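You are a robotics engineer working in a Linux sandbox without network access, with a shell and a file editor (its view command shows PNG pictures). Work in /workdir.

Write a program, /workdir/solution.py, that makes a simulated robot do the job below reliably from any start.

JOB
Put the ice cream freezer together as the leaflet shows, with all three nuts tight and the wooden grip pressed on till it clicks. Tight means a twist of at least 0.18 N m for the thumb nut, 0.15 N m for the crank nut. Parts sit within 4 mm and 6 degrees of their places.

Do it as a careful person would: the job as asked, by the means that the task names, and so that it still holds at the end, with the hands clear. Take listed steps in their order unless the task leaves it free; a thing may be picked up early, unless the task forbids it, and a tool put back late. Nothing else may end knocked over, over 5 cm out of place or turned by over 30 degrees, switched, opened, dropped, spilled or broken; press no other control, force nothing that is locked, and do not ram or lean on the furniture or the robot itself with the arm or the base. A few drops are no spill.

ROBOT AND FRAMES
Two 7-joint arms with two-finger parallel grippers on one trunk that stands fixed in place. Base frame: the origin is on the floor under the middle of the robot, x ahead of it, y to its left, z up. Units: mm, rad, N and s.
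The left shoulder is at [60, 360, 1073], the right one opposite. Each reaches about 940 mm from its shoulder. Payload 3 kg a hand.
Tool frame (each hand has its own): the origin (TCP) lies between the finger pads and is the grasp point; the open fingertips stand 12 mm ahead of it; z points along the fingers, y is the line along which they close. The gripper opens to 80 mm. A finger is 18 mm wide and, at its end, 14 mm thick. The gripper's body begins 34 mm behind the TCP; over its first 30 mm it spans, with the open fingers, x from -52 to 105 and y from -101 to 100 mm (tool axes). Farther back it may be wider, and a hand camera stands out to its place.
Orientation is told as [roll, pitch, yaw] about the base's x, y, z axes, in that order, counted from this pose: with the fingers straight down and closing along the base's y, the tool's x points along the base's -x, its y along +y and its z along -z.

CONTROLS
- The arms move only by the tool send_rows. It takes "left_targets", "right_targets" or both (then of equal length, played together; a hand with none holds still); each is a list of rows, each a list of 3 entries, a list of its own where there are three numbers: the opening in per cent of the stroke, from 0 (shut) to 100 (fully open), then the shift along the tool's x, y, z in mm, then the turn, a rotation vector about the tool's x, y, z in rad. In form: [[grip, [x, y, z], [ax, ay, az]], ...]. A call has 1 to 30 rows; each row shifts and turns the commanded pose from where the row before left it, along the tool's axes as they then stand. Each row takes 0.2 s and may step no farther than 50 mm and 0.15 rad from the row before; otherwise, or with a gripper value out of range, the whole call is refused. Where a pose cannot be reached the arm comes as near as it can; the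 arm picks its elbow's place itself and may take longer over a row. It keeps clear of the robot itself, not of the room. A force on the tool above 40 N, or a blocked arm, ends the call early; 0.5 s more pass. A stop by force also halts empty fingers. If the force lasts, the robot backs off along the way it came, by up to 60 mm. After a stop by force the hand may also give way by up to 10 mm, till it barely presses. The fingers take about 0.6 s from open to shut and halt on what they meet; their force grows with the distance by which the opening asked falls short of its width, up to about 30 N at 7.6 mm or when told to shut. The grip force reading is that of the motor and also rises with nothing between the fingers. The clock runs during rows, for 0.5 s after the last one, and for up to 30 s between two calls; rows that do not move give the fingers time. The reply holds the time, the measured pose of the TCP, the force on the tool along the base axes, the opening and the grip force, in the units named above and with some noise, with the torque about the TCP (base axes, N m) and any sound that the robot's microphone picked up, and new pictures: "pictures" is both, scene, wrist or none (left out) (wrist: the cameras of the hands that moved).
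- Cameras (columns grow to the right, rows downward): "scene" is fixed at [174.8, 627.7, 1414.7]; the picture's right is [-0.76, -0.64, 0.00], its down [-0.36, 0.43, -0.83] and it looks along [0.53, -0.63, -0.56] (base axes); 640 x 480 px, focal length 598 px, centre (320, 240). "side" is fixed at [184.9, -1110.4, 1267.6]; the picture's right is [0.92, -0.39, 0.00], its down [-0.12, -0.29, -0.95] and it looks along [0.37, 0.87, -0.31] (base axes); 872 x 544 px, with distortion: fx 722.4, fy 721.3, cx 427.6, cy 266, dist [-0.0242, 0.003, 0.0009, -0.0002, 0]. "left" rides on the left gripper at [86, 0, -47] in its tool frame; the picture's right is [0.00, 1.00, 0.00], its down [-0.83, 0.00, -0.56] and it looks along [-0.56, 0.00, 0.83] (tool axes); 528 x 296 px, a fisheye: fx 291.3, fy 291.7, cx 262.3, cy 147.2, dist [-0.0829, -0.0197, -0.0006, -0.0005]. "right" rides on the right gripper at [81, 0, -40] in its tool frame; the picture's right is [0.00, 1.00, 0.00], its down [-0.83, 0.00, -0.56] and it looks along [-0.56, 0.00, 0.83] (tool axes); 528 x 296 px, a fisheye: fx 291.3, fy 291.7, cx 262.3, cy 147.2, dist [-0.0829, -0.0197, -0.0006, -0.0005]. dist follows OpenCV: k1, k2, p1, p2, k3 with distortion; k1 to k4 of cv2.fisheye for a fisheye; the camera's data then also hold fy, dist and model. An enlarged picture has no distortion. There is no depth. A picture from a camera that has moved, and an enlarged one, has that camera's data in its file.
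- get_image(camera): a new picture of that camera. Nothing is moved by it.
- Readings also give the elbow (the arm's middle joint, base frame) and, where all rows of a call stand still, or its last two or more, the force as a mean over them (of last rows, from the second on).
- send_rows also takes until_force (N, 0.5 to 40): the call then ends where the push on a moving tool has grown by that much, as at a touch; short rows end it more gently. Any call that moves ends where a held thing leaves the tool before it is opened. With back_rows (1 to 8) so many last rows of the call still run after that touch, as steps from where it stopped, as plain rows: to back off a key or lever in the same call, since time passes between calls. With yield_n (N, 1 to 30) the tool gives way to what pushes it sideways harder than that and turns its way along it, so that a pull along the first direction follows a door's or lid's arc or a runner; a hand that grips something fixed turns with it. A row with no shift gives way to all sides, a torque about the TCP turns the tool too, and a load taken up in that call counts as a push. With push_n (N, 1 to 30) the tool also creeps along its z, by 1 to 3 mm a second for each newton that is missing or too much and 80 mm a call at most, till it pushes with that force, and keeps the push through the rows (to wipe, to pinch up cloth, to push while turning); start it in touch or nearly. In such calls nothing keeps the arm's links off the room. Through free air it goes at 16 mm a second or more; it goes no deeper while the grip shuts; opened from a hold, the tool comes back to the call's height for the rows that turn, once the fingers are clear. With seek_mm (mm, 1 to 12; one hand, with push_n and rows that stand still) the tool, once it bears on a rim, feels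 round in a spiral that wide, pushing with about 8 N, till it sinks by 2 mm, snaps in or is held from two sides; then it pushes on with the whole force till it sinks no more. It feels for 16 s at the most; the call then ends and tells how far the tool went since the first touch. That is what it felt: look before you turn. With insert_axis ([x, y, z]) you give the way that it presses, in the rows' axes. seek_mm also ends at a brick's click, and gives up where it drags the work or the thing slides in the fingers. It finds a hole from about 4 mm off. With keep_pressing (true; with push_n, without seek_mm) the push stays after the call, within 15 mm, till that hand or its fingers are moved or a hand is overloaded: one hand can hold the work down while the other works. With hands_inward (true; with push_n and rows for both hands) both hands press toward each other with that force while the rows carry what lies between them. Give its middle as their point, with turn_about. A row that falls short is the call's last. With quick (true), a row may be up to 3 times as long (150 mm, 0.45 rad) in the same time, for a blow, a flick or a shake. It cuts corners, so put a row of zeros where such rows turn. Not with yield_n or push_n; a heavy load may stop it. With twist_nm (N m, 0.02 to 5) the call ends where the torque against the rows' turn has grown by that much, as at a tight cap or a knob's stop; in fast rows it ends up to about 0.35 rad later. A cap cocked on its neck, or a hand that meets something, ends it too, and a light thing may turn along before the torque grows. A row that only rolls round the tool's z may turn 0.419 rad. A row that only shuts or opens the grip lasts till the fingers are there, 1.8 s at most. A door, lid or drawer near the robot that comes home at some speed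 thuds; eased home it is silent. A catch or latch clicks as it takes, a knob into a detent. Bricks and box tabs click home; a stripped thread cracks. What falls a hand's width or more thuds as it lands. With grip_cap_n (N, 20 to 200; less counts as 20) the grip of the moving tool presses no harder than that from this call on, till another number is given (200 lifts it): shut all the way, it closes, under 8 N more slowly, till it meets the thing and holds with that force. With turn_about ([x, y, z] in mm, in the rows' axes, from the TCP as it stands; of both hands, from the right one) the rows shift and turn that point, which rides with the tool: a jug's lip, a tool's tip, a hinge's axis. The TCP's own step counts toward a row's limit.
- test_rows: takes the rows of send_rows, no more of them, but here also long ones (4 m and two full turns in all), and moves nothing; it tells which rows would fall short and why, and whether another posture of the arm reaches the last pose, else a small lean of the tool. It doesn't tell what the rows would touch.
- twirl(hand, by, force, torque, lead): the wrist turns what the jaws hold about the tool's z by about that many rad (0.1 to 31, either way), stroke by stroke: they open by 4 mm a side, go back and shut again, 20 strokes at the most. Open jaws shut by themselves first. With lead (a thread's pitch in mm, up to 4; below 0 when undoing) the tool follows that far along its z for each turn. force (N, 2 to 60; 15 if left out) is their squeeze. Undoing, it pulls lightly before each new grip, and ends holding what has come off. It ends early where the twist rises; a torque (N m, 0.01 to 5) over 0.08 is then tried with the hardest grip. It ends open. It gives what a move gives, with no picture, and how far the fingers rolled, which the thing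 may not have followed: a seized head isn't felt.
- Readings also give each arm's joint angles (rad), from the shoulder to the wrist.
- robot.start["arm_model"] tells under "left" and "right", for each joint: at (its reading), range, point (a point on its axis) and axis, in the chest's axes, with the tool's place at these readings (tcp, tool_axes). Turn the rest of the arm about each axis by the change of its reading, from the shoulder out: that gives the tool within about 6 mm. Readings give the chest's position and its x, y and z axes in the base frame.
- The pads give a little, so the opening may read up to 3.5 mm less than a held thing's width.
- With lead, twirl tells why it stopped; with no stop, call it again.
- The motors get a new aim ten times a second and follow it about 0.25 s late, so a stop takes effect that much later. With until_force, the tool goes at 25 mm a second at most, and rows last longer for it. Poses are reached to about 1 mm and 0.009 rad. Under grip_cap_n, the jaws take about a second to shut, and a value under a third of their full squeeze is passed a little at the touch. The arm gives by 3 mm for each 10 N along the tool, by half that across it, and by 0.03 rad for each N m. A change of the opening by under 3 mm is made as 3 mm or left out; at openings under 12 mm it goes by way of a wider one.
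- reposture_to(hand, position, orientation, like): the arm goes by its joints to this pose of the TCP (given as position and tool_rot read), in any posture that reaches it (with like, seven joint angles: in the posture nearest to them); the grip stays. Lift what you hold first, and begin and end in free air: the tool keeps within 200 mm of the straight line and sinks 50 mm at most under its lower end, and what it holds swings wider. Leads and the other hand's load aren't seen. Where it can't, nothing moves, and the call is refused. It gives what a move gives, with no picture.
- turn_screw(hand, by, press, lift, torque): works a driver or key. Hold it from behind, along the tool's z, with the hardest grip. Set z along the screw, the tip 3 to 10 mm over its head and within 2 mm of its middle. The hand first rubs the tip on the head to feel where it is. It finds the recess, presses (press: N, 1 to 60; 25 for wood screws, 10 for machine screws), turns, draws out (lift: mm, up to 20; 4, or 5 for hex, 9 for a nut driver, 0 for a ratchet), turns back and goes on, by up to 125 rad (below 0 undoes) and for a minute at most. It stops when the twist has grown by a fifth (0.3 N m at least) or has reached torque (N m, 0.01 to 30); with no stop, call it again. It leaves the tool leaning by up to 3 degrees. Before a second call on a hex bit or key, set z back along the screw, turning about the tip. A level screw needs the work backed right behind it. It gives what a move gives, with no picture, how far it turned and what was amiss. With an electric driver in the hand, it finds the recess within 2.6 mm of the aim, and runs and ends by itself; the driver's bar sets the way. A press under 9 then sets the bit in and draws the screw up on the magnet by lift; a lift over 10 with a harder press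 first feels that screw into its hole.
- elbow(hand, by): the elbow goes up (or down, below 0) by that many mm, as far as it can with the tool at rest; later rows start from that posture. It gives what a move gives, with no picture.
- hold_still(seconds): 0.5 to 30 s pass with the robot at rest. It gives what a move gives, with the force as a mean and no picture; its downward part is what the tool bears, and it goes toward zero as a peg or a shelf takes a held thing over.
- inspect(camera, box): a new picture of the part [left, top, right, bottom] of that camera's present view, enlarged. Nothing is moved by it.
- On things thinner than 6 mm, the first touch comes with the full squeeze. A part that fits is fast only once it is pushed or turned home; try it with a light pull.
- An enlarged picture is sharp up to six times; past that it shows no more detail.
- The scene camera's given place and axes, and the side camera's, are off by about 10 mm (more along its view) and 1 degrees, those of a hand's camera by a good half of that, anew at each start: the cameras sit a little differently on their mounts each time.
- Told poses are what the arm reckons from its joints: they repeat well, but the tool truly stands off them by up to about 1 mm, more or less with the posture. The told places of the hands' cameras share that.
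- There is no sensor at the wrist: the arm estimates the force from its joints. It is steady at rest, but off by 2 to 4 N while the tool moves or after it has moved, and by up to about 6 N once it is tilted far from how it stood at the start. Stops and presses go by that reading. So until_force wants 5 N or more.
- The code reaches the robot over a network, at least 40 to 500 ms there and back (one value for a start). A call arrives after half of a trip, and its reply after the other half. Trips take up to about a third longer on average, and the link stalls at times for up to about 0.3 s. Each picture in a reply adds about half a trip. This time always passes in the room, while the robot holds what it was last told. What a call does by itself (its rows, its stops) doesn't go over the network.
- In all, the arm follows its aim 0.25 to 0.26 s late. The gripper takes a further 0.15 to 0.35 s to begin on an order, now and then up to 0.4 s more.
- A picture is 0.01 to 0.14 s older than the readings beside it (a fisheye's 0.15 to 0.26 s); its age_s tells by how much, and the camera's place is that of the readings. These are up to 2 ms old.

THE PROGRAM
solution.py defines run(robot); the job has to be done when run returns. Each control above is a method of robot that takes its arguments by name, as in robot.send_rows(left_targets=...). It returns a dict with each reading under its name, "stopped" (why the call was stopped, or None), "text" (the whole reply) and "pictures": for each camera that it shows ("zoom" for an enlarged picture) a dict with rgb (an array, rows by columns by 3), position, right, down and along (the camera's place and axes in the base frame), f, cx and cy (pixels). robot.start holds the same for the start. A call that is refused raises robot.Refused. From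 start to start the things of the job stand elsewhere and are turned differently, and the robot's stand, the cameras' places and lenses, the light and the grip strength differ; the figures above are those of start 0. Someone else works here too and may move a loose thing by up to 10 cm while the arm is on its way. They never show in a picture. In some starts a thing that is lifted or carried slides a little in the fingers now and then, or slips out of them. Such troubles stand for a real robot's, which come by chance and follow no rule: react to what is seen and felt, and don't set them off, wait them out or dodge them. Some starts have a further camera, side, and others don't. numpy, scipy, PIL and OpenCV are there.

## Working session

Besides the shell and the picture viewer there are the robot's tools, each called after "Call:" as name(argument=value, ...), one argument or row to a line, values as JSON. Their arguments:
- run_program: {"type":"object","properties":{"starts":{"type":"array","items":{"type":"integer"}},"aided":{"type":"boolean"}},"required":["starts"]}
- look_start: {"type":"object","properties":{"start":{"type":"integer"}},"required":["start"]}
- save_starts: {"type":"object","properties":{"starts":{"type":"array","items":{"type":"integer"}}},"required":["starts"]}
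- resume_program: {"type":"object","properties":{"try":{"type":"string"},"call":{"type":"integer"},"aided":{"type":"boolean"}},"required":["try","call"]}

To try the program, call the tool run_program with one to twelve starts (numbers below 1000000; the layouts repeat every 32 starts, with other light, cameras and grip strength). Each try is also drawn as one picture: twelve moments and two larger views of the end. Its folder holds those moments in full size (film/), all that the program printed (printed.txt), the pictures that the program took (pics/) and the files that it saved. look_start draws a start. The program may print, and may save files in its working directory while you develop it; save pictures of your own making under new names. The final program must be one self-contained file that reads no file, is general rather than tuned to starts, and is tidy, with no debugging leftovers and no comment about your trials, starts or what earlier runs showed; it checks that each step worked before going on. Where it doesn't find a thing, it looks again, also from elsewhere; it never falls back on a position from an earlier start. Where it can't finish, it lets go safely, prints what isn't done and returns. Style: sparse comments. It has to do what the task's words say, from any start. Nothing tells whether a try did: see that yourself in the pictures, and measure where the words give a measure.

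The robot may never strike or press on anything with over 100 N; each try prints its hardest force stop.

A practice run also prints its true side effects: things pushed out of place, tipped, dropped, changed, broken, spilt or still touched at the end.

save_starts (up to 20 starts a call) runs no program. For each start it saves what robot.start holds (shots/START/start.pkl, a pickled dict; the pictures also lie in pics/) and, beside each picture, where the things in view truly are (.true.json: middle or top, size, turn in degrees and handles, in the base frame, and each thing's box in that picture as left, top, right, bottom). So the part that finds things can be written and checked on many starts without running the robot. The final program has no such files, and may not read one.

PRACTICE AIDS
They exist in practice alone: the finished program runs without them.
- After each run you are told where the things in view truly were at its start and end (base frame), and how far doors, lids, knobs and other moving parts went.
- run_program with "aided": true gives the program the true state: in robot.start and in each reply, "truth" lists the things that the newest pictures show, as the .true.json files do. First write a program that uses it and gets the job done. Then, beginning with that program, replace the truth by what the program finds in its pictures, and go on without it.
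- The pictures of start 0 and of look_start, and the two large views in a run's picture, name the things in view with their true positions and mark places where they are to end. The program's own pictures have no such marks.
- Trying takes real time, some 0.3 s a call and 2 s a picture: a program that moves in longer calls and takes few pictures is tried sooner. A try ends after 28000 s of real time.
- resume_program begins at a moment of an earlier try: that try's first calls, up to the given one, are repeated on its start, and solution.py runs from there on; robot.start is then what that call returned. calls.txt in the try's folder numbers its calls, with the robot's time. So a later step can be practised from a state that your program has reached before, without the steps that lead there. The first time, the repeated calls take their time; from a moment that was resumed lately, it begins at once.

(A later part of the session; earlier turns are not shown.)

Call:
run_program(
  starts=[138,139,145,146,149,151,156,128,130,136,137,141],
)

```text
start 138: the program ran to its end; ended at 1511 s after 715 calls; force stops 0; side effects: none; picture: runs/047_start138/film.png
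truly, at the start (base frame, mm): freezer tub middle [762.0, 16.0, 820.0], turned -78.0 degrees; cream can middle [856.0, 269.0, 799.0], turned -93.0 degrees; dasher middle [713.0, 217.0, 831.0], turned -81.0 degrees; can lid middle [663.0, 339.0, 754.0], turned -79.0 degrees; bridge middle [870.0, -277.0, 761.0], turned -89.0 degrees; crank arm middle [778.0, -224.0, 759.0], turned -73.0 degrees; thumb nut middle [718.0, -210.0, 748.0], turned 13.0 degrees; thumb nut middle [638.0, -244.0, 748.0], turned -36.0 degrees; crank nut middle [673.0, -319.0, 748.0], turned 5.0 degrees; wooden grip middle [610.0, -353.0, 762.0], turned 28.0 degrees
truly, at the end (base frame, mm): freezer tub middle [682.0, -3.0, 820.0], turned -76.0 degrees; cream can middle [683.0, -3.0, 819.0], turned -107.0 degrees; dasher middle [684.0, -3.0, 854.0], turned -54.0 degrees; can lid middle [683.0, -3.0, 884.0], turned -81.0 degrees; bridge middle [682.0, -4.0, 896.0], turned -76.0 degrees; crank arm middle [654.0, -30.0, 937.0], turned -137.0 degrees; thumb nut middle [658.0, 96.0, 890.0], turned -26.0 degrees; thumb nut middle [706.0, -102.0, 890.0], turned -31.0 degrees; crank nut middle [683.0, -4.0, 938.0], turned -92.0 degrees; wooden grip middle [624.0, -58.0, 952.0], turned 54.0 degrees
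While mounting the can: the can is not where it was expected.

start 139: the program ran to its end; ended at 2196 s after 933 calls; force stops 0; side effects: none; picture: runs/047_start139/film.png
truly, at the start (base frame, mm): freezer tub middle [825.0, 23.0, 820.0], turned -72.0 degrees; cream can middle [860.0, 269.0, 799.0], turned -82.0 degrees; dasher middle [642.0, 105.0, 831.0], turned -112.0 degrees; can lid middle [673.0, 346.0, 754.0], turned -98.0 degrees; bridge middle [843.0, -250.0, 761.0], turned -86.0 degrees; crank arm middle [712.0, -219.0, 759.0], turned -84.0 degrees; thumb nut middle [578.0, -165.0, 748.0], turned -29.0 degrees; thumb nut middle [653.0, -224.0, 748.0], turned 8.0 degrees; crank nut middle [622.0, -286.0, 748.0], turned -35.0 degrees; wooden grip middle [776.0, -380.0, 762.0], turned -32.0 degrees
truly, at the end (base frame, mm): freezer tub middle [702.0, -22.0, 820.0], turned -71.0 degrees; cream can middle [704.0, -21.0, 819.0], turned -61.0 degrees; dasher middle [704.0, -21.0, 854.0], turned -139.0 degrees; can lid middle [704.0, -21.0, 884.0], turned -127.0 degrees; bridge middle [703.0, -21.0, 896.0], turned -71.0 degrees; crank arm middle [677.0, -50.0, 937.0], turned -133.0 degrees; thumb nut middle [670.0, 75.0, 890.0], turned -71.0 degrees; thumb nut middle [735.0, -118.0, 890.0], turned 15.0 degrees; crank nut middle [704.0, -21.0, 938.0], turned 137.0 degrees; wooden grip middle [649.0, -80.0, 952.0], turned -1.0 degrees
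While mounting the dasher: the dasher slipped out of the fingers.
While mounting the dasher: the dasher slipped out of the fingers.
While mounting the dasher: the dasher slipped out of the fingers.
While mounting the thumb nut: the thumb nut slipped out of the fingers.

start 145: the program ran to its end; ended at 1744 s after 770 calls; force stops 0; side effects: none; picture: runs/047_start145/film.png
truly, at the start (base frame, mm): freezer tub middle [758.0, 33.0, 820.0], turned -96.0 degrees; cream can middle [878.0, 265.0, 799.0], turned -114.0 degrees; dasher middle [702.0, 230.0, 831.0], turned -76.0 degrees; can lid middle [643.0, 349.0, 754.0], turned -94.0 degrees; bridge middle [837.0, -277.0, 761.0], turned -77.0 degrees; crank arm middle [698.0, -183.0, 759.0], turned -98.0 degrees; thumb nut middle [752.0, -238.0, 748.0], turned 23.0 degrees; thumb nut middle [640.0, -197.0, 748.0], turned 28.0 degrees; crank nut middle [643.0, -335.0, 748.0], turned -19.0 degrees; wooden grip middle [742.0, -309.0, 762.0], turned -30.0 degrees
truly, at the end (base frame, mm): freezer tub middle [660.0, -1.0, 820.0], turned -88.0 degrees; cream can middle [661.0, 0.0, 819.0], turned -100.0 degrees; dasher middle [661.0, 0.0, 854.0], turned -65.0 degrees; can lid middle [661.0, -1.0, 884.0], turned -121.0 degrees; bridge middle [660.0, -1.0, 896.0], turned -88.0 degrees; crank arm middle [627.0, -21.0, 937.0], turned -148.0 degrees; thumb nut middle [656.0, 101.0, 890.0], turned 2.0 degrees; thumb nut middle [663.0, -103.0, 890.0], turned 136.0 degrees; crank nut middle [660.0, 0.0, 938.0], turned -13.0 degrees; wooden grip middle [592.0, -42.0, 952.0], turned 1.0 degrees
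While mounting the thumb nut: the thumb nut slipped out of the fingers.
While mounting the crank nut: the crank nut is not where it was expected.
While mounting the crank nut: the crank nut slipped out of the fingers.

start 146: the program ran to its end; ended at 1719 s after 815 calls; force stops 0; side effects: none; picture: runs/047_start146/film.png
truly, at the start (base frame, mm): freezer tub middle [793.0, 20.0, 820.0], turned -108.0 degrees; cream can middle [816.0, 241.0, 799.0], turned -109.0 degrees; dasher middle [683.0, 265.0, 831.0], turned -77.0 degrees; can lid middle [839.0, 395.0, 754.0], turned -57.0 degrees; bridge middle [829.0, -284.0, 761.0], turned -76.0 degrees; crank arm middle [699.0, -200.0, 759.0], turned -78.0 degrees; thumb nut middle [582.0, -69.0, 748.0], turned 16.0 degrees; thumb nut middle [637.0, -249.0, 748.0], turned -18.0 degrees; crank nut middle [650.0, -355.0, 748.0], turned 3.0 degrees; wooden grip middle [721.0, -376.0, 762.0], turned -6.0 degrees
truly, at the end (base frame, mm): freezer tub middle [689.0, 0.0, 820.0], turned -91.0 degrees; cream can middle [690.0, 1.0, 819.0], turned -124.0 degrees; dasher middle [691.0, 0.0, 854.0], turned -68.0 degrees; can lid middle [690.0, 0.0, 884.0], turned -62.0 degrees; bridge middle [689.0, 0.0, 896.0], turned -91.0 degrees; crank arm middle [655.0, -19.0, 937.0], turned -151.0 degrees; thumb nut middle [691.0, 102.0, 890.0], turned 50.0 degrees; thumb nut middle [687.0, -102.0, 890.0], turned -84.0 degrees; crank nut middle [690.0, 0.0, 938.0], turned -106.0 degrees; wooden grip middle [620.0, -39.0, 952.0], turned 25.0 degrees
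While drawing the tub within reach: the crank arm slipped out of the fingers.
While mounting the lid: the lid slipped out of the fingers.
While mounting the thumb nut: the thumb nut slipped out of the fingers.
While mounting the crank arm: the crank arm slipped out of the fingers.

start 149: the program ran to its end; ended at 1413 s after 714 calls; force stops 0; side effects: none; picture: runs/047_start149/film.png
truly, at the start (base frame, mm): freezer tub middle [762.0, -1.0, 820.0], turned -93.0 degrees; cream can middle [843.0, 211.0, 799.0], turned -101.0 degrees; dasher middle [667.0, 208.0, 831.0], turned -71.0 degrees; can lid middle [730.0, 383.0, 754.0], turned -94.0 degrees; bridge middle [827.0, -290.0, 761.0], turned -90.0 degrees; crank arm middle [753.0, -242.0, 759.0], turned -58.0 degrees; thumb nut middle [612.0, -51.0, 748.0], turned -16.0 degrees; thumb nut middle [676.0, -267.0, 748.0], turned -19.0 degrees; crank nut middle [601.0, -175.0, 748.0], turned -5.0 degrees; wooden grip middle [679.0, -213.0, 762.0], turned 38.0 degrees
truly, at the end (base frame, mm): freezer tub middle [690.0, 0.0, 820.0], turned -75.0 degrees; cream can middle [690.0, 1.0, 819.0], turned -77.0 degrees; dasher middle [691.0, 0.0, 854.0], turned -52.0 degrees; can lid middle [691.0, 0.0, 884.0], turned -129.0 degrees; bridge middle [690.0, 0.0, 896.0], turned -75.0 degrees; crank arm middle [663.0, -28.0, 937.0], turned -135.0 degrees; thumb nut middle [717.0, -99.0, 890.0], turned -75.0 degrees; thumb nut middle [663.0, 98.0, 890.0], turned -75.0 degrees; crank nut middle [690.0, 0.0, 938.0], turned 180.0 degrees; wooden grip middle [634.0, -57.0, 952.0], turned -7.0 degrees
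While drawing the tub within reach: the thumb nut is not where it was expected.

start 151: the program ran to its end; ended at 1661 s after 744 calls; force stops 0; side effects: none; picture: runs/047_start151/film.png
truly, at the start (base frame, mm): freezer tub middle [752.0, 29.0, 820.0], turned -86.0 degrees; cream can middle [791.0, 226.0, 799.0], turned -57.0 degrees; dasher middle [637.0, 241.0, 831.0], turned -68.0 degrees; can lid middle [748.0, 404.0, 754.0], turned -117.0 degrees; bridge middle [885.0, -252.0, 761.0], turned -97.0 degrees; crank arm middle [713.0, -223.0, 759.0], turned -49.0 degrees; thumb nut middle [749.0, -128.0, 748.0], turned -35.0 degrees; thumb nut middle [622.0, -193.0, 748.0], turned 4.0 degrees; crank nut middle [658.0, -346.0, 748.0], turned -21.0 degrees; wooden grip middle [805.0, -390.0, 762.0], turned 23.0 degrees
truly, at the end (base frame, mm): freezer tub middle [659.0, 9.0, 820.0], turned -86.0 degrees; cream can middle [660.0, 10.0, 819.0], turned -60.0 degrees; dasher middle [661.0, 10.0, 854.0], turned -63.0 degrees; can lid middle [660.0, 10.0, 884.0], turned -145.0 degrees; bridge middle [659.0, 9.0, 896.0], turned -86.0 degrees; crank arm middle [627.0, -13.0, 937.0], turned -146.0 degrees; thumb nut middle [651.0, 111.0, 890.0], turned -84.0 degrees; thumb nut middle [667.0, -93.0, 890.0], turned 100.0 degrees; crank nut middle [660.0, 9.0, 938.0], turned 148.0 degrees; wooden grip middle [594.0, -36.0, 952.0], turned 58.0 degrees
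While mounting the can: the can is not where it was expected.

start 156: the program ran to its end; ended at 1378 s after 683 calls; force stops 0; side effects: none; picture: runs/047_start156/film.png
truly, at the start (base frame, mm): freezer tub middle [740.0, 36.0, 820.0], turned -86.0 degrees; cream can middle [904.0, 155.0, 799.0], turned -67.0 degrees; dasher middle [807.0, 279.0, 831.0], turned -74.0 degrees; can lid middle [670.0, 363.0, 754.0], turned -99.0 degrees; bridge middle [874.0, -232.0, 761.0], turned -85.0 degrees; crank arm middle [774.0, -209.0, 759.0], turned -49.0 degrees; thumb nut middle [607.0, -32.0, 748.0], turned -10.0 degrees; thumb nut middle [602.0, -143.0, 748.0], turned -22.0 degrees; crank nut middle [674.0, -306.0, 748.0], turned 29.0 degrees; wooden grip middle [675.0, -235.0, 762.0], turned -27.0 degrees
truly, at the end (base frame, mm): freezer tub middle [692.0, 18.0, 820.0], turned -70.0 degrees; cream can middle [692.0, 18.0, 819.0], turned -52.0 degrees; dasher middle [693.0, 18.0, 854.0], turned -48.0 degrees; can lid middle [693.0, 19.0, 884.0], turned -108.0 degrees; bridge middle [692.0, 18.0, 896.0], turned -70.0 degrees; crank arm middle [666.0, -11.0, 937.0], turned -131.0 degrees; thumb nut middle [727.0, -78.0, 890.0], turned 22.0 degrees; thumb nut middle [657.0, 113.0, 890.0], turned -70.0 degrees; crank nut middle [692.0, 18.0, 938.0], turned 162.0 degrees; wooden grip middle [639.0, -42.0, 952.0], turned -8.0 degrees

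start 128: the program ran to its end; ended at 1829 s after 840 calls; force stops 0; side effects: none; picture: runs/047_start128/film.png
truly, at the start (base frame, mm): freezer tub middle [783.0, 31.0, 820.0], turned -91.0 degrees; cream can middle [790.0, 232.0, 799.0], turned -93.0 degrees; dasher middle [628.0, 168.0, 831.0], turned -90.0 degrees; can lid middle [793.0, 349.0, 754.0], turned -67.0 degrees; bridge middle [799.0, -265.0, 761.0], turned -90.0 degrees; crank arm middle [748.0, -231.0, 759.0], turned -89.0 degrees; thumb nut middle [616.0, -165.0, 748.0], turned 25.0 degrees; thumb nut middle [580.0, -217.0, 748.0], turned -18.0 degrees; crank nut middle [610.0, -341.0, 748.0], turned 4.0 degrees; wooden grip middle [682.0, -305.0, 762.0], turned -26.0 degrees
truly, at the end (base frame, mm): freezer tub middle [692.0, 0.0, 820.0], turned -74.0 degrees; cream can middle [693.0, 0.0, 819.0], turned -109.0 degrees; dasher middle [693.0, 1.0, 854.0], turned -52.0 degrees; can lid middle [693.0, 0.0, 884.0], turned -68.0 degrees; bridge middle [692.0, 0.0, 896.0], turned -74.0 degrees; crank arm middle [664.0, -27.0, 937.0], turned -135.0 degrees; thumb nut middle [664.0, 98.0, 890.0], turned 157.0 degrees; thumb nut middle [719.0, -98.0, 890.0], turned -28.0 degrees; crank nut middle [692.0, 1.0, 938.0], turned 180.0 degrees; wooden grip middle [635.0, -56.0, 952.0], turned 9.0 degrees
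While mounting the dasher: the dasher slipped out of the fingers.
While mounting the thumb nut: the thumb nut slipped out of the fingers.

start 130: the program ran to its end; ended at 1447 s after 686 calls; force stops 0; side effects: none; picture: runs/047_start130/film.png
truly, at the start (base frame, mm): freezer tub middle [768.0, 4.0, 820.0], turned -84.0 degrees; cream can middle [807.0, 243.0, 799.0], turned -95.0 degrees; dasher middle [641.0, 251.0, 831.0], turned -97.0 degrees; can lid middle [727.0, 412.0, 754.0], turned -69.0 degrees; bridge middle [850.0, -297.0, 761.0], turned -108.0 degrees; crank arm middle [690.0, -200.0, 759.0], turned -76.0 degrees; thumb nut middle [619.0, -65.0, 748.0], turned -11.0 degrees; thumb nut middle [616.0, -121.0, 748.0], turned -29.0 degrees; crank nut middle [629.0, -194.0, 748.0], turned 3.0 degrees; wooden grip middle [615.0, -296.0, 762.0], turned 6.0 degrees
truly, at the end (base frame, mm): freezer tub middle [670.0, 47.0, 820.0], turned -67.0 degrees; cream can middle [670.0, 48.0, 819.0], turned -91.0 degrees; dasher middle [671.0, 48.0, 854.0], turned -132.0 degrees; can lid middle [671.0, 48.0, 884.0], turned -94.0 degrees; bridge middle [670.0, 47.0, 896.0], turned -67.0 degrees; crank arm middle [648.0, 16.0, 937.0], turned -126.0 degrees; thumb nut middle [630.0, 141.0, 890.0], turned -111.0 degrees; thumb nut middle [710.0, -47.0, 890.0], turned -62.0 degrees; crank nut middle [671.0, 48.0, 938.0], turned -171.0 degrees; wooden grip middle [623.0, -17.0, 952.0], turned 42.0 degrees

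start 136: the program ran to its end; ended at 1782 s after 713 calls; force stops 0; side effects: none; picture: runs/047_start136/film.png
truly, at the start (base frame, mm): freezer tub middle [787.0, 17.0, 820.0], turned -102.0 degrees; cream can middle [851.0, 235.0, 799.0], turned -101.0 degrees; dasher middle [618.0, 235.0, 831.0], turned -79.0 degrees; can lid middle [818.0, 403.0, 754.0], turned -70.0 degrees; bridge middle [944.0, -265.0, 761.0], turned -53.0 degrees; crank arm middle [694.0, -192.0, 759.0], turned -116.0 degrees; thumb nut middle [581.0, -85.0, 748.0], turned -5.0 degrees; thumb nut middle [577.0, -206.0, 748.0], turned 34.0 degrees; crank nut middle [701.0, -290.0, 748.0], turned -1.0 degrees; wooden grip middle [635.0, -283.0, 762.0], turned -23.0 degrees
truly, at the end (base frame, mm): freezer tub middle [688.0, 8.0, 820.0], turned -86.0 degrees; cream can middle [689.0, 9.0, 819.0], turned -79.0 degrees; dasher middle [690.0, 9.0, 854.0], turned -63.0 degrees; can lid middle [689.0, 9.0, 884.0], turned -66.0 degrees; bridge middle [688.0, 8.0, 896.0], turned -86.0 degrees; crank arm middle [656.0, -14.0, 937.0], turned -147.0 degrees; thumb nut middle [681.0, 110.0, 890.0], turned -86.0 degrees; thumb nut middle [694.0, -94.0, 890.0], turned 92.0 degrees; crank nut middle [689.0, 8.0, 938.0], turned 78.0 degrees; wooden grip middle [622.0, -36.0, 952.0], turned 9.0 degrees

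start 137: the program ran to its end; ended at 1705 s after 699 calls; force stops 0; side effects: none; picture: runs/047_start137/film.png
truly, at the start (base frame, mm): freezer tub middle [779.0, 18.0, 820.0], turned -95.0 degrees; cream can middle [879.0, 221.0, 799.0], turned -108.0 degrees; dasher middle [671.0, 233.0, 831.0], turned -93.0 degrees; can lid middle [824.0, 398.0, 754.0], turned -66.0 degrees; bridge middle [811.0, -283.0, 761.0], turned -79.0 degrees; crank arm middle [735.0, -201.0, 759.0], turned -95.0 degrees; thumb nut middle [635.0, -65.0, 748.0], turned -2.0 degrees; thumb nut middle [660.0, -151.0, 748.0], turned -11.0 degrees; crank nut middle [606.0, -217.0, 748.0], turned 23.0 degrees; wooden grip middle [690.0, -312.0, 762.0], turned -2.0 degrees
truly, at the end (base frame, mm): freezer tub middle [659.0, 39.0, 820.0], turned -79.0 degrees; cream can middle [659.0, 40.0, 819.0], turned -83.0 degrees; dasher middle [660.0, 40.0, 854.0], turned -143.0 degrees; can lid middle [659.0, 40.0, 884.0], turned -100.0 degrees; bridge middle [658.0, 39.0, 896.0], turned -79.0 degrees; crank arm middle [630.0, 12.0, 937.0], turned -137.0 degrees; thumb nut middle [678.0, -61.0, 890.0], turned 56.0 degrees; thumb nut middle [639.0, 139.0, 890.0], turned -79.0 degrees; crank nut middle [659.0, 39.0, 939.0], turned 133.0 degrees; wooden grip middle [600.0, -16.0, 951.0], turned 24.0 degrees

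start 141: the program ran to its end; ended at 1452 s after 742 calls; force stops 0; side effects: none; picture: runs/047_start141/film.png
truly, at the start (base frame, mm): freezer tub middle [771.0, 14.0, 820.0], turned -97.0 degrees; cream can middle [782.0, 227.0, 799.0], turned -85.0 degrees; dasher middle [626.0, 199.0, 831.0], turned -83.0 degrees; can lid middle [818.0, 351.0, 754.0], turned -96.0 degrees; bridge middle [870.0, -286.0, 761.0], turned -73.0 degrees; crank arm middle [728.0, -197.0, 759.0], turned -78.0 degrees; thumb nut middle [598.0, -79.0, 748.0], turned -4.0 degrees; thumb nut middle [617.0, -247.0, 748.0], turned -24.0 degrees; crank nut middle [697.0, -285.0, 748.0], turned -12.0 degrees; wooden grip middle [780.0, -363.0, 762.0], turned 26.0 degrees
truly, at the end (base frame, mm): freezer tub middle [691.0, 8.0, 820.0], turned -81.0 degrees; cream can middle [692.0, 8.0, 819.0], turned -57.0 degrees; dasher middle [692.0, 9.0, 855.0], turned -59.0 degrees; can lid middle [692.0, 8.0, 884.0], turned -102.0 degrees; bridge middle [691.0, 8.0, 896.0], turned -81.0 degrees; crank arm middle [660.0, -16.0, 937.0], turned -142.0 degrees; thumb nut middle [674.0, 109.0, 890.0], turned 54.0 degrees; thumb nut middle [707.0, -93.0, 890.0], turned -34.0 degrees; crank nut middle [691.0, 8.0, 939.0], turned 92.0 degrees; wooden grip middle [628.0, -42.0, 951.0], turned 49.0 degrees
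```

```bash
cd /workdir/runs; for s in 137 141 138 151 156; do echo "== $s"; grep -e "bears" -e "tightened" -e "rolled" -e HEARD -e "confirmed" 047_start$s/log.txt | tail -18 | cut -c1-170; done; grep -h NEWSTOP 047_start*/log.txt | cut -d' ' -f3- | sed 's/[0-9]\+/N/g' | sort | uniq -c | cut -c1-330; grep -c -e "HEARD thud" 047_start*/log.txt; grep -c "pressed snap" 047_start*/log.txt; ls -t ../dev | head -50
```

```text
== 137
777 c348    TEXT ['fingers rolled: 0.803', 'strokes: 1']
777 c348   bears 0.19 False [680.7 -61.4 903.1 y118.7 l0.6]
795 c352    TEXT ['fingers rolled: 0.803', 'strokes: 1']
795 c352   bears 0.19 False [680.9 -62.5 903.1 y118.8 l0.2]
817 c356    TEXT ['fingers rolled: 0.017', 'strokes: 2', 'stopped: the twist at the wrist rose to the torque asked for']
817 c356   bears 0.19 True [681.0 -62.4 902.8 y150.5 l0.2]
876 c373   tightened SSS elbows 413.1 376.2
948 c416   confirmed [-0.99  0.63  0.6 ] [639.3 138.6 888.8 y-78.9 l0.0]
1099 c454    TEXT ['fingers rolled: 0.035', 'strokes: 2', 'stopped: the twist at the wrist rose to the torque asked for']
1099 c454   bears 0.19 True [639.8 138.0 902.5 y-23.7 l0.1]
1164 c472   tightened ..S elbows 413.1 376.2
1229 c511   confirmed [1.51 0.61 0.66] [660.2 38.2 919.5 y-138.9 l7.0]
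1297 c546   confirmed [ 0.28  0.63 -0.02] [659.6 38.8 936.6 y-79.8 l0.0]
1491 c601    TEXT ['fingers rolled: 0.175', 'strokes: 2', 'stopped: the twist at the wrist rose to the torque asked for']
1491 c601   bears 0.16 True [658.5 39.3 951.1 y-115.5 l0.3]
1547 c619   tightened ....S elbows 413.1 484.0
1629 c663   confirmed [0.02 0.02 0.19] [600.8 -16.1 931.7 y-138.0 l0.0]
1657 c680    HEARD snap
== 141
481 c284   confirmed [-0.08  0.75  0.15] [689.5 10.6 875.4 y-80.5 l0.1]
536 c323   confirmed [-0.31 -0.47  0.47] [706.4 -90.8 888.5 y-80.3 l0.0]
671 c363    TEXT ['fingers rolled: 0.192', 'strokes: 2', 'stopped: the twist at the wrist rose to the torque asked for']
671 c363   bears 0.19 True [706.2 -91.6 903.0 y145.0 l0.3]
723 c380   tightened ..S elbows 392.1 369.9
805 c451   confirmed [-0.19 -0.07  0.35] [672.9 109.9 888.1 y-80.8 l0.0]
935 c495    TEXT ['fingers rolled: 0.803', 'strokes: 1']
935 c495   bears 0.19 False [673.0 110.0 903.3 y-64.0 l0.1]
954 c499    TEXT ['fingers rolled: 0.035', 'strokes: 2', 'stopped: the twist at the wrist rose to the torque asked for']
954 c499   bears 0.19 True [673.0 110.6 902.9 y-27.1 l0.2]
1007 c517   tightened .SS elbows 392.1 374.0
1055 c553   confirmed [1.27 0.64 1.03] [690.8 9.4 919.7 y-139.9 l6.9]
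1113 c594   confirmed [ 0.08  0.81 -0.42] [689.9 9.9 936.4 y-81.0 l0.0]
1278 c645    TEXT ['fingers rolled: 0.052', 'strokes: 2', 'stopped: the twist at the wrist rose to the torque asked for']
1278 c645   bears 0.16 True [690.1 8.3 950.5 y-106.8 l0.2]
1327 c663   tightened ....S elbows 392.1 515.9
1393 c708   confirmed [0.44 0.33 0.13] [628.0 -40.5 931.7 y-142.0 l0.1]
1413 c725    HEARD snap
== 138
493 c260   confirmed [ 0.28 -0.59  0.46] [681.8 -3.3 875.9 y-77.2 l0.1]
571 c325   confirmed [0.12 0.36 0.17] [705.6 -102.1 889.0 y-76.5 l0.0]
716 c365    TEXT ['fingers rolled: 0.175', 'strokes: 2', 'stopped: the twist at the wrist rose to the torque asked for']
716 c365   bears 0.19 True [705.7 -102.6 903.4 y142.7 l0.4]
770 c382   tightened ...S elbows 404.2 377.2
822 c421   confirmed [ 0.11 -0.07 -0.16] [658.2 95.1 888.6 y-76.1 l0.0]
942 c459    TEXT ['fingers rolled: 0.803', 'strokes: 1']
942 c459   bears 0.19 False [656.2 96.3 901.7 y-59.2 l0.3]
980 c467    TEXT ['fingers rolled: 0.017', 'strokes: 2', 'stopped: the twist at the wrist rose to the torque asked for']
980 c467   bears 0.19 True [656.4 96.1 902.1 y-19.3 l0.3]
1041 c486   tightened ...S..S elbows 404.2 439.8
1094 c525   confirmed [1.01 0.69 0.45] [682.7 -3.1 919.7 y-135.9 l7.1]
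1151 c564   confirmed [ 0.48  0.55 -0.35] [682.8 -3.4 937.1 y-76.2 l0.0]
1342 c622    TEXT ['fingers rolled: 0.07', 'strokes: 3', 'stopped: the twist at the wrist rose to the torque asked for']
1342 c622   bears 0.16 True [681.8 -3.4 951.0 y-107.1 l0.1]
1395 c641   tightened .......S elbows 404.2 546.9
1460 c683   confirmed [0.75 0.7  0.25] [624.9 -58.6 932.0 y-138.0 l0.1]
1479 c699    HEARD snap
== 151
884 c407   tightened S.S elbows 431.8 462.0
944 c446   confirmed [-0.3   0.17  0.47] [649.6 113.0 888.7 y-85.4 l0.0]
1059 c483    TEXT ['fingers rolled: 0.803', 'strokes: 1']
1059 c483   bears 0.19 False [650.7 111.1 902.4 y-68.3 l0.2]
1073 c487    TEXT ['fingers rolled: 0.803', 'strokes: 1']
1073 c487   bears 0.19 False [650.8 111.5 902.7 y-67.8 l0.6]
1098 c491    TEXT ['fingers rolled: 0.035', 'strokes: 2', 'stopped: the twist at the wrist rose to the torque asked for']
1098 c491   bears 0.19 True [650.8 111.5 903.0 y-39.6 l0.5]
1159 c509   tightened SSS elbows 431.8 462.0
1217 c551   confirmed [0.46 0.82 0.8 ] [658.9 10.3 919.4 y-144.1 l7.4]
1281 c589   confirmed [-0.54  0.35 -0.12] [658.1 9.9 936.7 y-85.4 l0.0]
1448 c645    TEXT ['fingers rolled: 0.803', 'strokes: 1']
1448 c645   bears 0.16 False [659.2 9.4 951.2 y-144.1 l0.2]
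1471 c649    TEXT ['fingers rolled: 0.681', 'strokes: 2', 'stopped: the twist at the wrist rose to the torque asked for']
1471 c649   bears 0.16 True [659.3 9.0 951.1 y-141.9 l0.3]
1523 c666   tightened ...SS elbows 431.8 523.9
1596 c710   confirmed [-0.29 -0.19  0.48] [592.2 -35.3 932.1 y-146.1 l0.0]
1620 c727    HEARD snap
== 156
438 c258   confirmed [-0.45  1.11  0.29] [688.8 21.8 875.6 y-69.0 l0.0]
490 c294   confirmed [ 0.28 -0.09  0.4 ] [725.7 -74.3 888.6 y-69.3 l0.0]
625 c334    TEXT ['fingers rolled: 0.175', 'strokes: 2', 'stopped: the twist at the wrist rose to the torque asked for']
625 c334   bears 0.19 True [725.3 -75.5 902.9 y158.6 l0.2]
677 c351   tightened ..S elbows 373.1 415.0
729 c393   confirmed [ 0.9  -0.35  0.14] [654.8 115.2 888.5 y-69.7 l0.0]
866 c435    TEXT ['fingers rolled: 0.175', 'strokes: 2', 'stopped: the twist at the wrist rose to the torque asked for']
866 c435   bears 0.19 True [655.4 114.8 903.3 y-20.5 l0.2]
919 c453   tightened ..S elbows 373.1 415.0
971 c493   confirmed [0.78 1.27 0.75] [690.0 19.7 919.7 y-129.1 l7.4]
1025 c533   confirmed [-0.15  0.3  -0.66] [689.2 19.1 936.6 y-69.7 l0.1]
1175 c583    TEXT ['fingers rolled: 0.803', 'strokes: 2']
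1175 c583   bears 0.16 False [689.2 18.3 951.0 y-127.7 l0.5]
1212 c591    TEXT ['fingers rolled: 0.541', 'strokes: 2', 'stopped: the twist at the wrist rose to the torque asked for']
1212 c591   bears 0.16 True [690.0 16.7 950.7 y-119.6 l1.1]
1261 c609   tightened .S..S elbows 376.1 415.0
1323 c651   confirmed [ 0.15  0.17 -0.35] [638.5 -42.7 932.0 y-132.3 l0.0]
1340 c666    HEARD snap
     12    NEWSTOP send_rows ['twist_nm'] stopped in row N (left hand): the torque grew by the amount asked; the commanded pose is now the measured one []
     12    NEWSTOP send_rows ['twist_nm'] stopped in row N (right hand): the torque grew by the amount asked; the commanded pose is now the measured one []
     12    NEWSTOP send_rows ['until_force'] stopped in row N (left hand): the force on the tool changed by as much as was asked; the commanded pose now lies on the row's line, as far along as the tool got []
     12    NEWSTOP send_rows ['until_force'] stopped in row N (right hand): the force on the tool changed by as much as was asked; the commanded pose now lies on the row's line, as far along as the tool got []
      3    NEWSTOP send_rows [] stopped in row N (left hand): the held thing left the tool; the commanded pose is now the measured one []
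      4    NEWSTOP send_rows [] stopped in row N (right hand): the held thing left the tool; the commanded pose is now the measured one []
     12    NEWSTOP twirl ['hand', 'by', 'force', 'torque', 'lead'] the twist at the wrist rose to the torque asked for []
047_start128/log.txt:0
047_start130/log.txt:0
047_start136/log.txt:0
047_start137/log.txt:0
047_start138/log.txt:0
047_start139/log.txt:1
047_start141/log.txt:0
047_start145/log.txt:2
047_start146/log.txt:2
047_start149/log.txt:0
047_start151/log.txt:0
047_start156/log.txt:0
047_start128/log.txt:1
047_start130/log.txt:1
047_start136/log.txt:1
047_start137/log.txt:1
047_start138/log.txt:1
047_start139/log.txt:1
047_start141/log.txt:1
047_start145/log.txt:1
047_start146/log.txt:1
047_start149/log.txt:1
047_start151/log.txt:1
047_start156/log.txt:1
t_unprop.py
z_debug.py
m.jpg
t1.py
tdbg.py
marg.py
t72.py
patch.py
tfetch.py
x1.py
short.py
xb.py
e1.py
tmp1.py
t69.py
tfar.py
t143.py
fake.py
t45.py
t14.py
off1.py
e6.py
e5.py
e4.py
e3.py
e2.py
per2.py
per1.py
exp_drop.py
xh.py
tw.py
build.py
ed.py
scan4.py
scan3.py
scan2.py
scan1.py
leaf1.py
col1.py
cal5.pkl
cal5.py
cal4.py
cal3.pkl
cal3.py
cal2.py
dimfit.py
cal1.pkl
cal1.py
lib.py
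base.py
```

View /workdir/runs/047_start137/film.png

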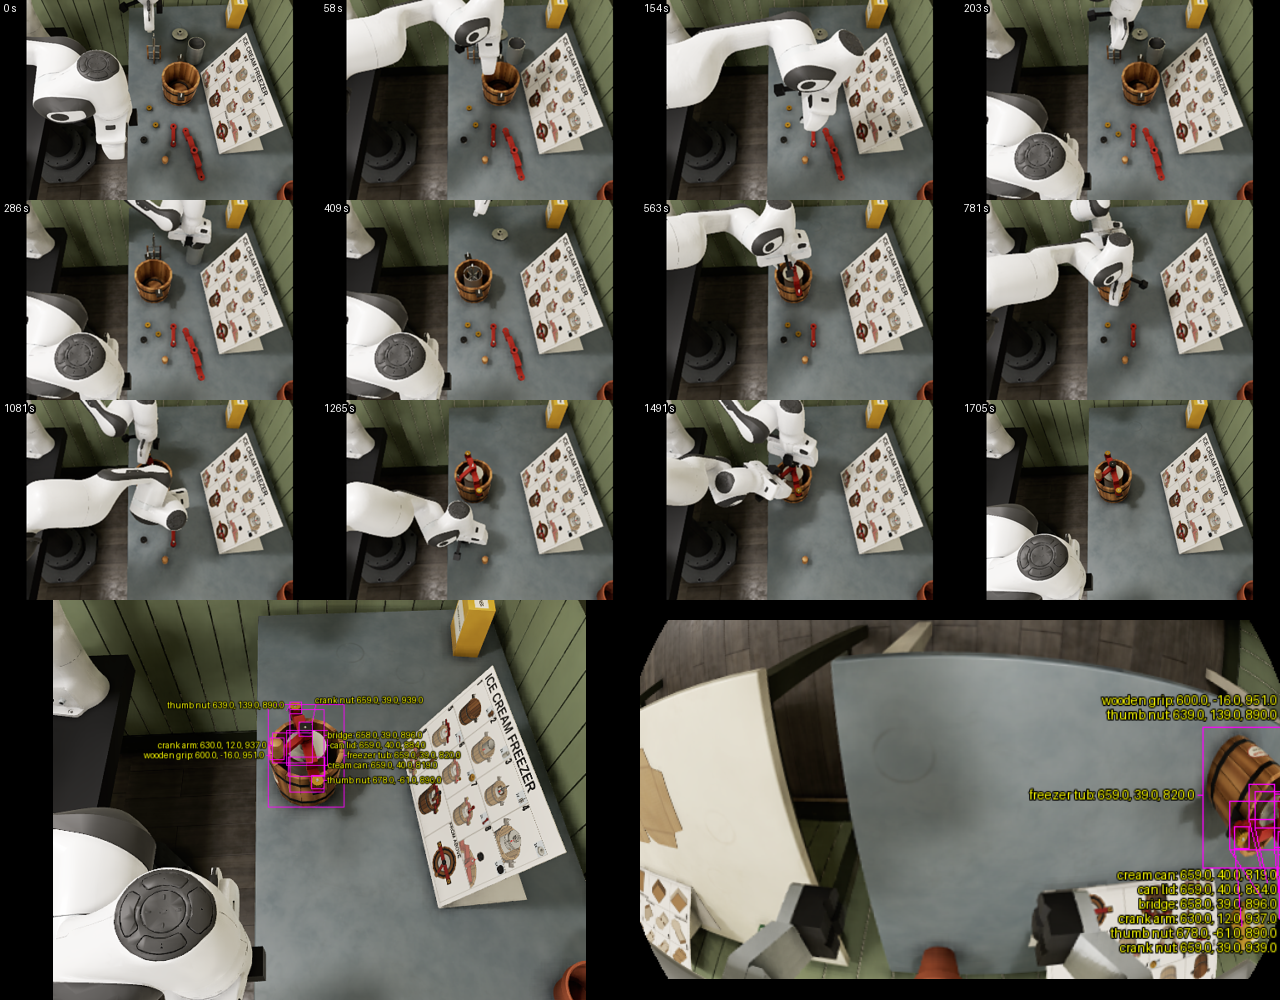

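```bash
cd /workdir/dev; for f in tw.py x1.py xb.py xh.py e5.py e6.py; do echo "#### $f"; head -c 2500 $f; echo; done; ls ../runs | sed 's/_start.*//' | uniq -c | tr '\n' ' '
```

```text
#### tw.py
import sys,re
for f in sys.argv[1:]:
    print('##',f); out=[]
    on=False
    for l in open(f+'/log.txt'):
        if '=====' in l:
            if out: print('   ',' '.join(out)); out=[]
            on='tighten' in l
            if on: print(l.strip()[:60])
        if not on: continue
        m=re.search(r'twist (\S+) o (\S+)',l)
        if m: out.append(m[1])
        elif '!!!' in l or 'STOP' in l or 'HEARD' in l:
            if out: print('   ',' '.join(out)); out=[]
            print('  ',l.strip()[:150])
    if out: print('   ',' '.join(out))

#### x1.py
def run(robot):
    link,hand,fork=hands(robot)
    T=tool_pose((670.66,50.25,951.56),np.radians(-78.7)); opening=38; hand.jaws=38; fork.jaws=29
    def rel():
        t={t['name']:t for t in robot.get_image(camera='left')['truth']}
        return wrap(t['crank nut']['yaw']-t['crank arm']['yaw'],360)
    def to(off):
        hand.jaws=opening; hand.send(hand.rows([np.eye(4)]))
        G=T@upright(yaw=off); a=yaw_of(inv(hand.T)@G); n=1+int(abs(a)/0.4)
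        hand.send(hand.rows([upright(yaw=a/n)]*n)); hand.send(hand.rows([inv(hand.T)@G]))
    def stroke(shift=0,tilt=0,dz=0,back=0,n=16,cap=20):
        to(0); hand.jaws=0
        w=np.tile([1,1,-1,-1],8)[:n]*1.0; w=np.convolve(w,[.5,.5])[:n]; w[-1]=0
        P=[np.eye(4)]+[upright(yaw=0.08*(k+1)+back*w[k])@frame(spin([tilt*w[k],0,0]),(0,shift*w[k],dz*w[k])) for k in range(n)]
        link.call('send_rows',left_targets=hand.rows([np.eye(4)]+[inv(a)@b for a,b in zip(P,P[1:])]),grip_cap_n=cap)
        return f"{rel():.0f}(g{hand.reading('grip_force'):.0f})"
    def reset():
        a=np.radians(-25-rel())+0.12
        to(1.6); hand.jaws=0; n=1+int(abs(a)/0.15)
        link.call('send_rows',left_targets=hand.rows([np.eye(4)]+[upright(yaw=-a/n)]*n),grip_cap_n=200)
        return rel()
    fork.grip(0)
    print('plain',stroke(),stroke(),stroke(),flush=True)
    for name,kw in (('tilt.08',dict(tilt=0.08)),('shift2',dict(shift=2)),('dz2',dict(dz=2)),('back',dict(back=0.065))):
        r=reset() if rel()<-50 else rel()
        print(name,'from',r,stroke(**kw),stroke(**kw),flush=True)

#### xb.py
"""xb.py FILE : build src + experiment file as solution.py"""
import glob,sys
s=''.join(open(f).read() for f in sorted(glob.glob('/workdir/src/[a-y]_*.py')))
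s+='''
np.set_printoptions(precision=2, suppress=True, linewidth=200)
def hands(robot):
    for n in ('left','right'):
        robot.start.setdefault('pictures',{})[n]=robot.get_image(camera=n)['pictures'][n]
    for k,v in robot.hold_still(seconds=0.5).items():
        if k!='pictures': robot.start[k]=v
    link=Link(robot); L,R=Hand(link,'left'),Hand(link,'right')
    return link,L,R
def truth(robot,tag,names,cam='left'):
    T=robot.get_image(camera=cam)['truth']
    print(tag,*[f"| {t['name'][:9]} {t['centre']} y{t['yaw']} t{t['tilt']} {t['foot_top_z']}" for t in T if t['name'] in names and t['centre'][2]>800])
'''
s+=open(sys.argv[1]).read()
compile(s,'s','exec');open('/workdir/solution.py','w').write(s)

#### xh.py
import numpy as np
Z=[0,0,0]
def nut(robot):
    for t in robot.get_image(camera='right')['truth']:
        if 'thumb nut' in t['name'] and t['centre'][2]>760: return f"nut {t['centre']} yaw {t['yaw']}"
def show(tag,d): print(tag,'t%.0f'%d['clock'],'yaw %.3f'%d['right_tool_rot'][2],'Mz',d['right_moment'][2],'o',d['right_opening'],d['right_grip_force'],(d['stopped'] or '')[:80],[l[:300] for l in d['text'].split('\n') if l.strip() and not l.startswith(('left','right','chest','clock','stopped in','stops so'))],end=' ')
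o=42
def back(robot,to=2.35):
    d=robot.send_rows(right_targets=[[o,Z,Z]]); a=d['right_tool_rot'][2]-to; n=int(abs(a)/.4)+1
    return robot.send_rows(right_targets=[[o,Z,[0,0,a/n]]]*n)

#### e5.py
from ed import *
cut('f_bench.py','    def moves(','    def drag_tub(','''    def moves(self, thing):
        """Lists of ways to carry the thing off, as (effort, hand, hold, stance to end in); the better kinds first."""
        part = thing.part
        if thing.fallen:
            grasps = self.best_grasps(thing, part.pinches, 3)
            stances = [righted(hold, part, lean_of(thing.T) > 2.5) for _, _, hold in grasps]
            yield [(effort + 150 * lean_of(stance), hand, hold, stance)
                   for (effort, hand, hold), stance in zip(grasps, stances) if stance is not None]
        stance = min(part.stances, key=lambda stance: norm(stance[2, :3] - thing.T[2, :3]))
        for holds in (part.holds, part.pinches):
            yield [(*grasp, stance) for grasp in self.best_grasps(thing, holds, 3)]

    def relocate(self, thing):
        """Carries the thing to a free place; tells whether there was a way."""
        fallen = thing.fallen
        for moves in self.moves(thing):
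            options = []
            for hand in self.hands:
                own = sorted((move for move in moves if move[1] is hand), key=lambda move: move[0])
                for effort, _, hold, stance in own[:2] + own[2:12:4]:
                    place = self.free_place(thing, hand, hold, stance)
                    if place is not None:
                        options.append((effort + 0.2 * norm((place - thing.T)[:2, 3]), hand, hold, place))
            if options:
                _, hand, hold, place = min(options, key=lambda option: option[0])
                self.take(hand, thing, hold)
                self.set_down(hand, place)
                thing.lost = fallen
                return True
        return False

''')
sub('/workdir/dev/fake.py',"R.target=t; T=t.T@o.T","R.target=t; T=t.T@o.T; h.hold=o")

#### e6.py
from ed import *
f='/workdir/dev/z_debug.py'
sub(f,"lambda s, r, t, v: _say('search'","lambda s, r, t, v, st: _say('search'")
sub(f,"_wrap(Bench, 'take',","_wrap(Handler, 'take',")
sub(f,"_wrap(Bench, 'set_down', after=lambda s, r, h, p: _say('set down', _t(h.T)))","_wrap(Handler, 'set_down', after=lambda s, r, h, p: _say('set down', _p(p)))\n_wrap(Bench, 'study', after=lambda s, r, t: _say('studied', t.part.name, 'LOST' if t.lost else _p(t.T)))\n_wrap(Handler, 'make_room', lambda s, t: _say('make room', t.part.name))")
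sub(f,"_wrap(Job, 'draw_tub', after=lambda s, r: _say('site', _p(s.site), 'tub', _p(s.tub.T)))","_wrap(Handler, 'drag_tub', after=lambda s, r, p: _say('dragged', r, 'site', _p(s.site), 'tub', _p(s.tub.T)))")
cut(f,"_wrap(Hand, 'let_twist_go'","_wrap(Job, 'press_grip'","""_wrap(Hand, 'bears', after=lambda s, r, t: _say('  bears', t, r, _t(s.T)))
_wrap(Job, 'confirm', after=lambda s, r, j: _say('  confirmed', (j.thing.T - j.goal(0))[:3, 3], _p(j.thing.T)))
""")
sub(f,"riding=False, behind=()):\n    r = _locate(views, shape, T, pivot, reach, turns, slack, riding, behind)","riding=False, behind=(), **kw):\n    r = _locate(views, shape, T, pivot, reach, turns, slack, riding, behind, **kw)")
sub(f,"if r.get('stopped') and 'until_force' not in k:","if r.get('stopped') and 'until_force' not in k and control != 'twirl':")
sub(f,"SAVE = True","SAVE = False")

      1 002       1 004       1 005       1 006       1 007       1 008       1 009       1 010       1 011       1 012       1 013       8 014       1 015       1 016       1 017       1 018       1 019       1 020       1 021       1 022       2 023       4 024      12 025       1 026       1 027       1 028      12 029      12 030       1 031       1 032       1 033       1 034       1 035       4 036      12 037       1 038       1 039       1 040       1 041       1 042       1 043       1 044       1 045      12 046      12 047 
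```

```bash
cd /workdir/runs; for d in $(ls | grep -E "^0(1|2|3)"); do n=$(wc -l < $d/printed.txt 2>/dev/null); echo -n "$d:$n "; done; echo; cat ../src/b_shapes.py
```

```text
010_start0:12 011_start0:53 012_start0:26 013_start0:45 014_start1:0 014_start11:0 014_start14:0 014_start20:0 014_start23:0 014_start28:0 014_start4:0 014_start8:0 015_start0:25 016_start0:26 017_start0:28 018_start0:33 019_start0:51 020_start0:38 021_start0:35 022_start0:15 023_start0:70 023_start1:76 024_start0:5 024_start2:5 024_start3:5 024_start5:20 025_start0:5 025_start10:5 025_start11:5 025_start12:0 025_start13:5 025_start2:2 025_start4:6 025_start5:5 025_start6:2 025_start7:3 025_start8:6 025_start9:0 026_start4:28 027_start4:26 028_start4:28 029_start0:12 029_start1:14 029_start10:15 029_start12:13 029_start14:15 029_start15:8 029_start16:15 029_start17:8 029_start18:14 029_start3:11 029_start4:13 029_start9:13 030_start19:8 030_start21:11 030_start27:11 030_start32:0 030_start33:8 030_start35:7 030_start36:1 030_start37:7 030_start40:8 030_start42:7 030_start43:14 030_start45:7 031_start43:15 032_start43:23 033_start43:12 034_start14: 035_start14:16 036_start46:10 036_start51:1 036_start69:1 036_start77:1 037_start46:1 037_start64:2 037_start65:0 037_start66:0 037_start67:3 037_start68:0 037_start72:9 037_start78:0 037_start79:1 037_start83:0 037_start88:4 037_start91:0 038_start66:14 039_start66:5 
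# ---------------------------------------------------------------- shapes, in mm from the middle of the foot

def both_ends(make):
    return [piece for sign in (1, -1) for piece in make(sign)]


def tub_shape():
    rims = [loop(ring(0, z, r, 16), 7) for z, r in ((134.8, 83.8), (134.8, 74.1), (0, 73.7))]
    hoops = [loop(ring(0, z, 74.4 + z * 0.075, 16), 12) for z in (18, 29.4, 99.6, 111.8)]
    wall = Solid(cone_planes(0, 0, 134.8, 73.7, 83.8, 16), np.vstack(rims + hoops), cone_skin(0, 0, 135, 75, 85),
                 cone_planes(0, 19.5, 136, 65.4, 74.2, 16))
    ears = both_ends(lambda s: [block((83 * s, 116.8 * s), (-13.8, 13.8), (127.5, 134.6)),
                                cone(134.6, 160, 2.9, x=102 * s, rims='none')])
    return Shape([wall, cone(20, 30.8, 45.8, bore=42.4, rims='top')] + ears)


def can_shape():
    return Shape([cone(0, 118, 41, bore=39)])


def dasher_shape():
    cross = both_ends(lambda s: [block((28 * s, 36 * s), (-2.45, 2.45), (0, 99.5), pitch=6),
                                 block((-2.45, 2.45), (28 * s, 36 * s), (0, 99.5), pitch=6)])
    for z in (7, 53, 97):
        cross += [block((-29, 29), (-2, 2), (z - 2.5, z + 2.5), 'x', 6),
                  block((-2, 2), (-29, 29), (z - 2.5, z + 2.5), 'y', 6)]
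    return Shape([cone(0, 155, 5.9, rims='top'), block((-4.1, 4.1), (-4.1, 4.1), (155, 165.5), pitch=1.5),
                  cone(165.5, 180.5, 2.95, rims='none'), cone(180.5, 182, 2.95, 1.9, rims='top')] + cross)


def lid_shape():
    return Shape([cone(0, 8, 45, bore=6.8, rims='foot'), cone(8, 11, 45, 44, bore=6.8, rims='top'),
                  cone(11, 28, 15, bore=6.8)])


def bridge_shape():
    side = [(94.5, 0), (55.3, 0), (55.3, 25.5), (9.5, 25.5)], [(94.5, 6.7), (63.5, 6.7), (63.5, 32.7), (9.5, 32.7)]
    lines = [[(x * s, y, z) for x, z in pair] for path in side for pair in zip(path, path[1:])
             for s in (1, -1) for y in (11.65, -11.65)]
    lines += [[(x * s, y, z) for y in (11.65, -11.65)] for path in side for x, z in path[1:3] for s in (1, -1)]
    width = (-11.65, 11.65)
    ends = both_ends(lambda s: [block((14 * s, 63.5 * s), width, (25.5, 32.7), ''),
                                block((55.3 * s, 63.5 * s), width, (0, 32), ''),
                                block((56 * s, 97 * s), width, (0, 6.7), ''), cone(0, 6.7, 14, x=102 * s, bore=3.2)])
    return Shape([cone(25, 41.8, 15.05, bore=6.6)] + ends, [segments(lines, 3)])


def crank_shape():
    hole = loop([(4.05 * a, 4.05 * b, 11.9) for a, b in ((1, 1), (-1, 1), (-1, -1), (1, -1))], 1.3)
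    return Shape([cone(0, 11.9, 14), block((9, 73), (-8.05, 8.05), (0, 10.9), 'x'), cone(0, 11.9, 12, x=80),
                  cone(11.9, 37, 3.95, x=80, rims='none'), cone(37, 37.9, 3.95, 2.9, x=80, rims='top')], [hole])


def nut_shape(neck, radius, top):
    return Shape([cone(0, neck, 8, bore=3.25, rims='foot'), cone(neck, 15, radius, bore=3.25, rims='foot'),
                  cone(15, 16, radius, top, bore=3.25, rims='top')], [circle(0, 0, 4.8)])


def grip_shape():
    return Shape([cone(0, 26, 11, 13.35, rims='foot'), cone(26, 36, 13.35, 13.55, rims='far'),
                  cone(36, 42, 13.55, 11, rims='top')])


def fingers_shape(opening):
    gap = opening / 2
    lines = np.array([[(9, 1.5, 9.4), (9, 12, 9.4)], [(9, 9.43, 8), (9, 9.49, -5)], [(9, 14.45, 7), (9, 14.55, -5)],
                      [(7, 8.65, -5.85), (-7, 8.67, -5.85)], [(-8.68, 1, -5.85), (-8.68, 8, -5.85)],
                      [(9, 17.17, -8), (9, 24.66, -19)]]) + [0, gap, 0]
    steps = (0.3, 14.5, -6, 10.5), (9, 19, -12, -6), (12, 24, -19, -12), (12, 26, -36, -19)
    solids = both_ends(lambda s: [block((-9, 9), (s * (gap + a), s * (gap + b)), zs, '') for a, b, *zs in steps])
    cover = Shape(solids + [block((-19, 19), (-100, 100), (-90, -35), '')])
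    return cover, Shape([], [segments(lines * [1, s, 1], 0.8) for s in (1, -1)])

bash: 034_start14/printed.txt: No such file or directory
```

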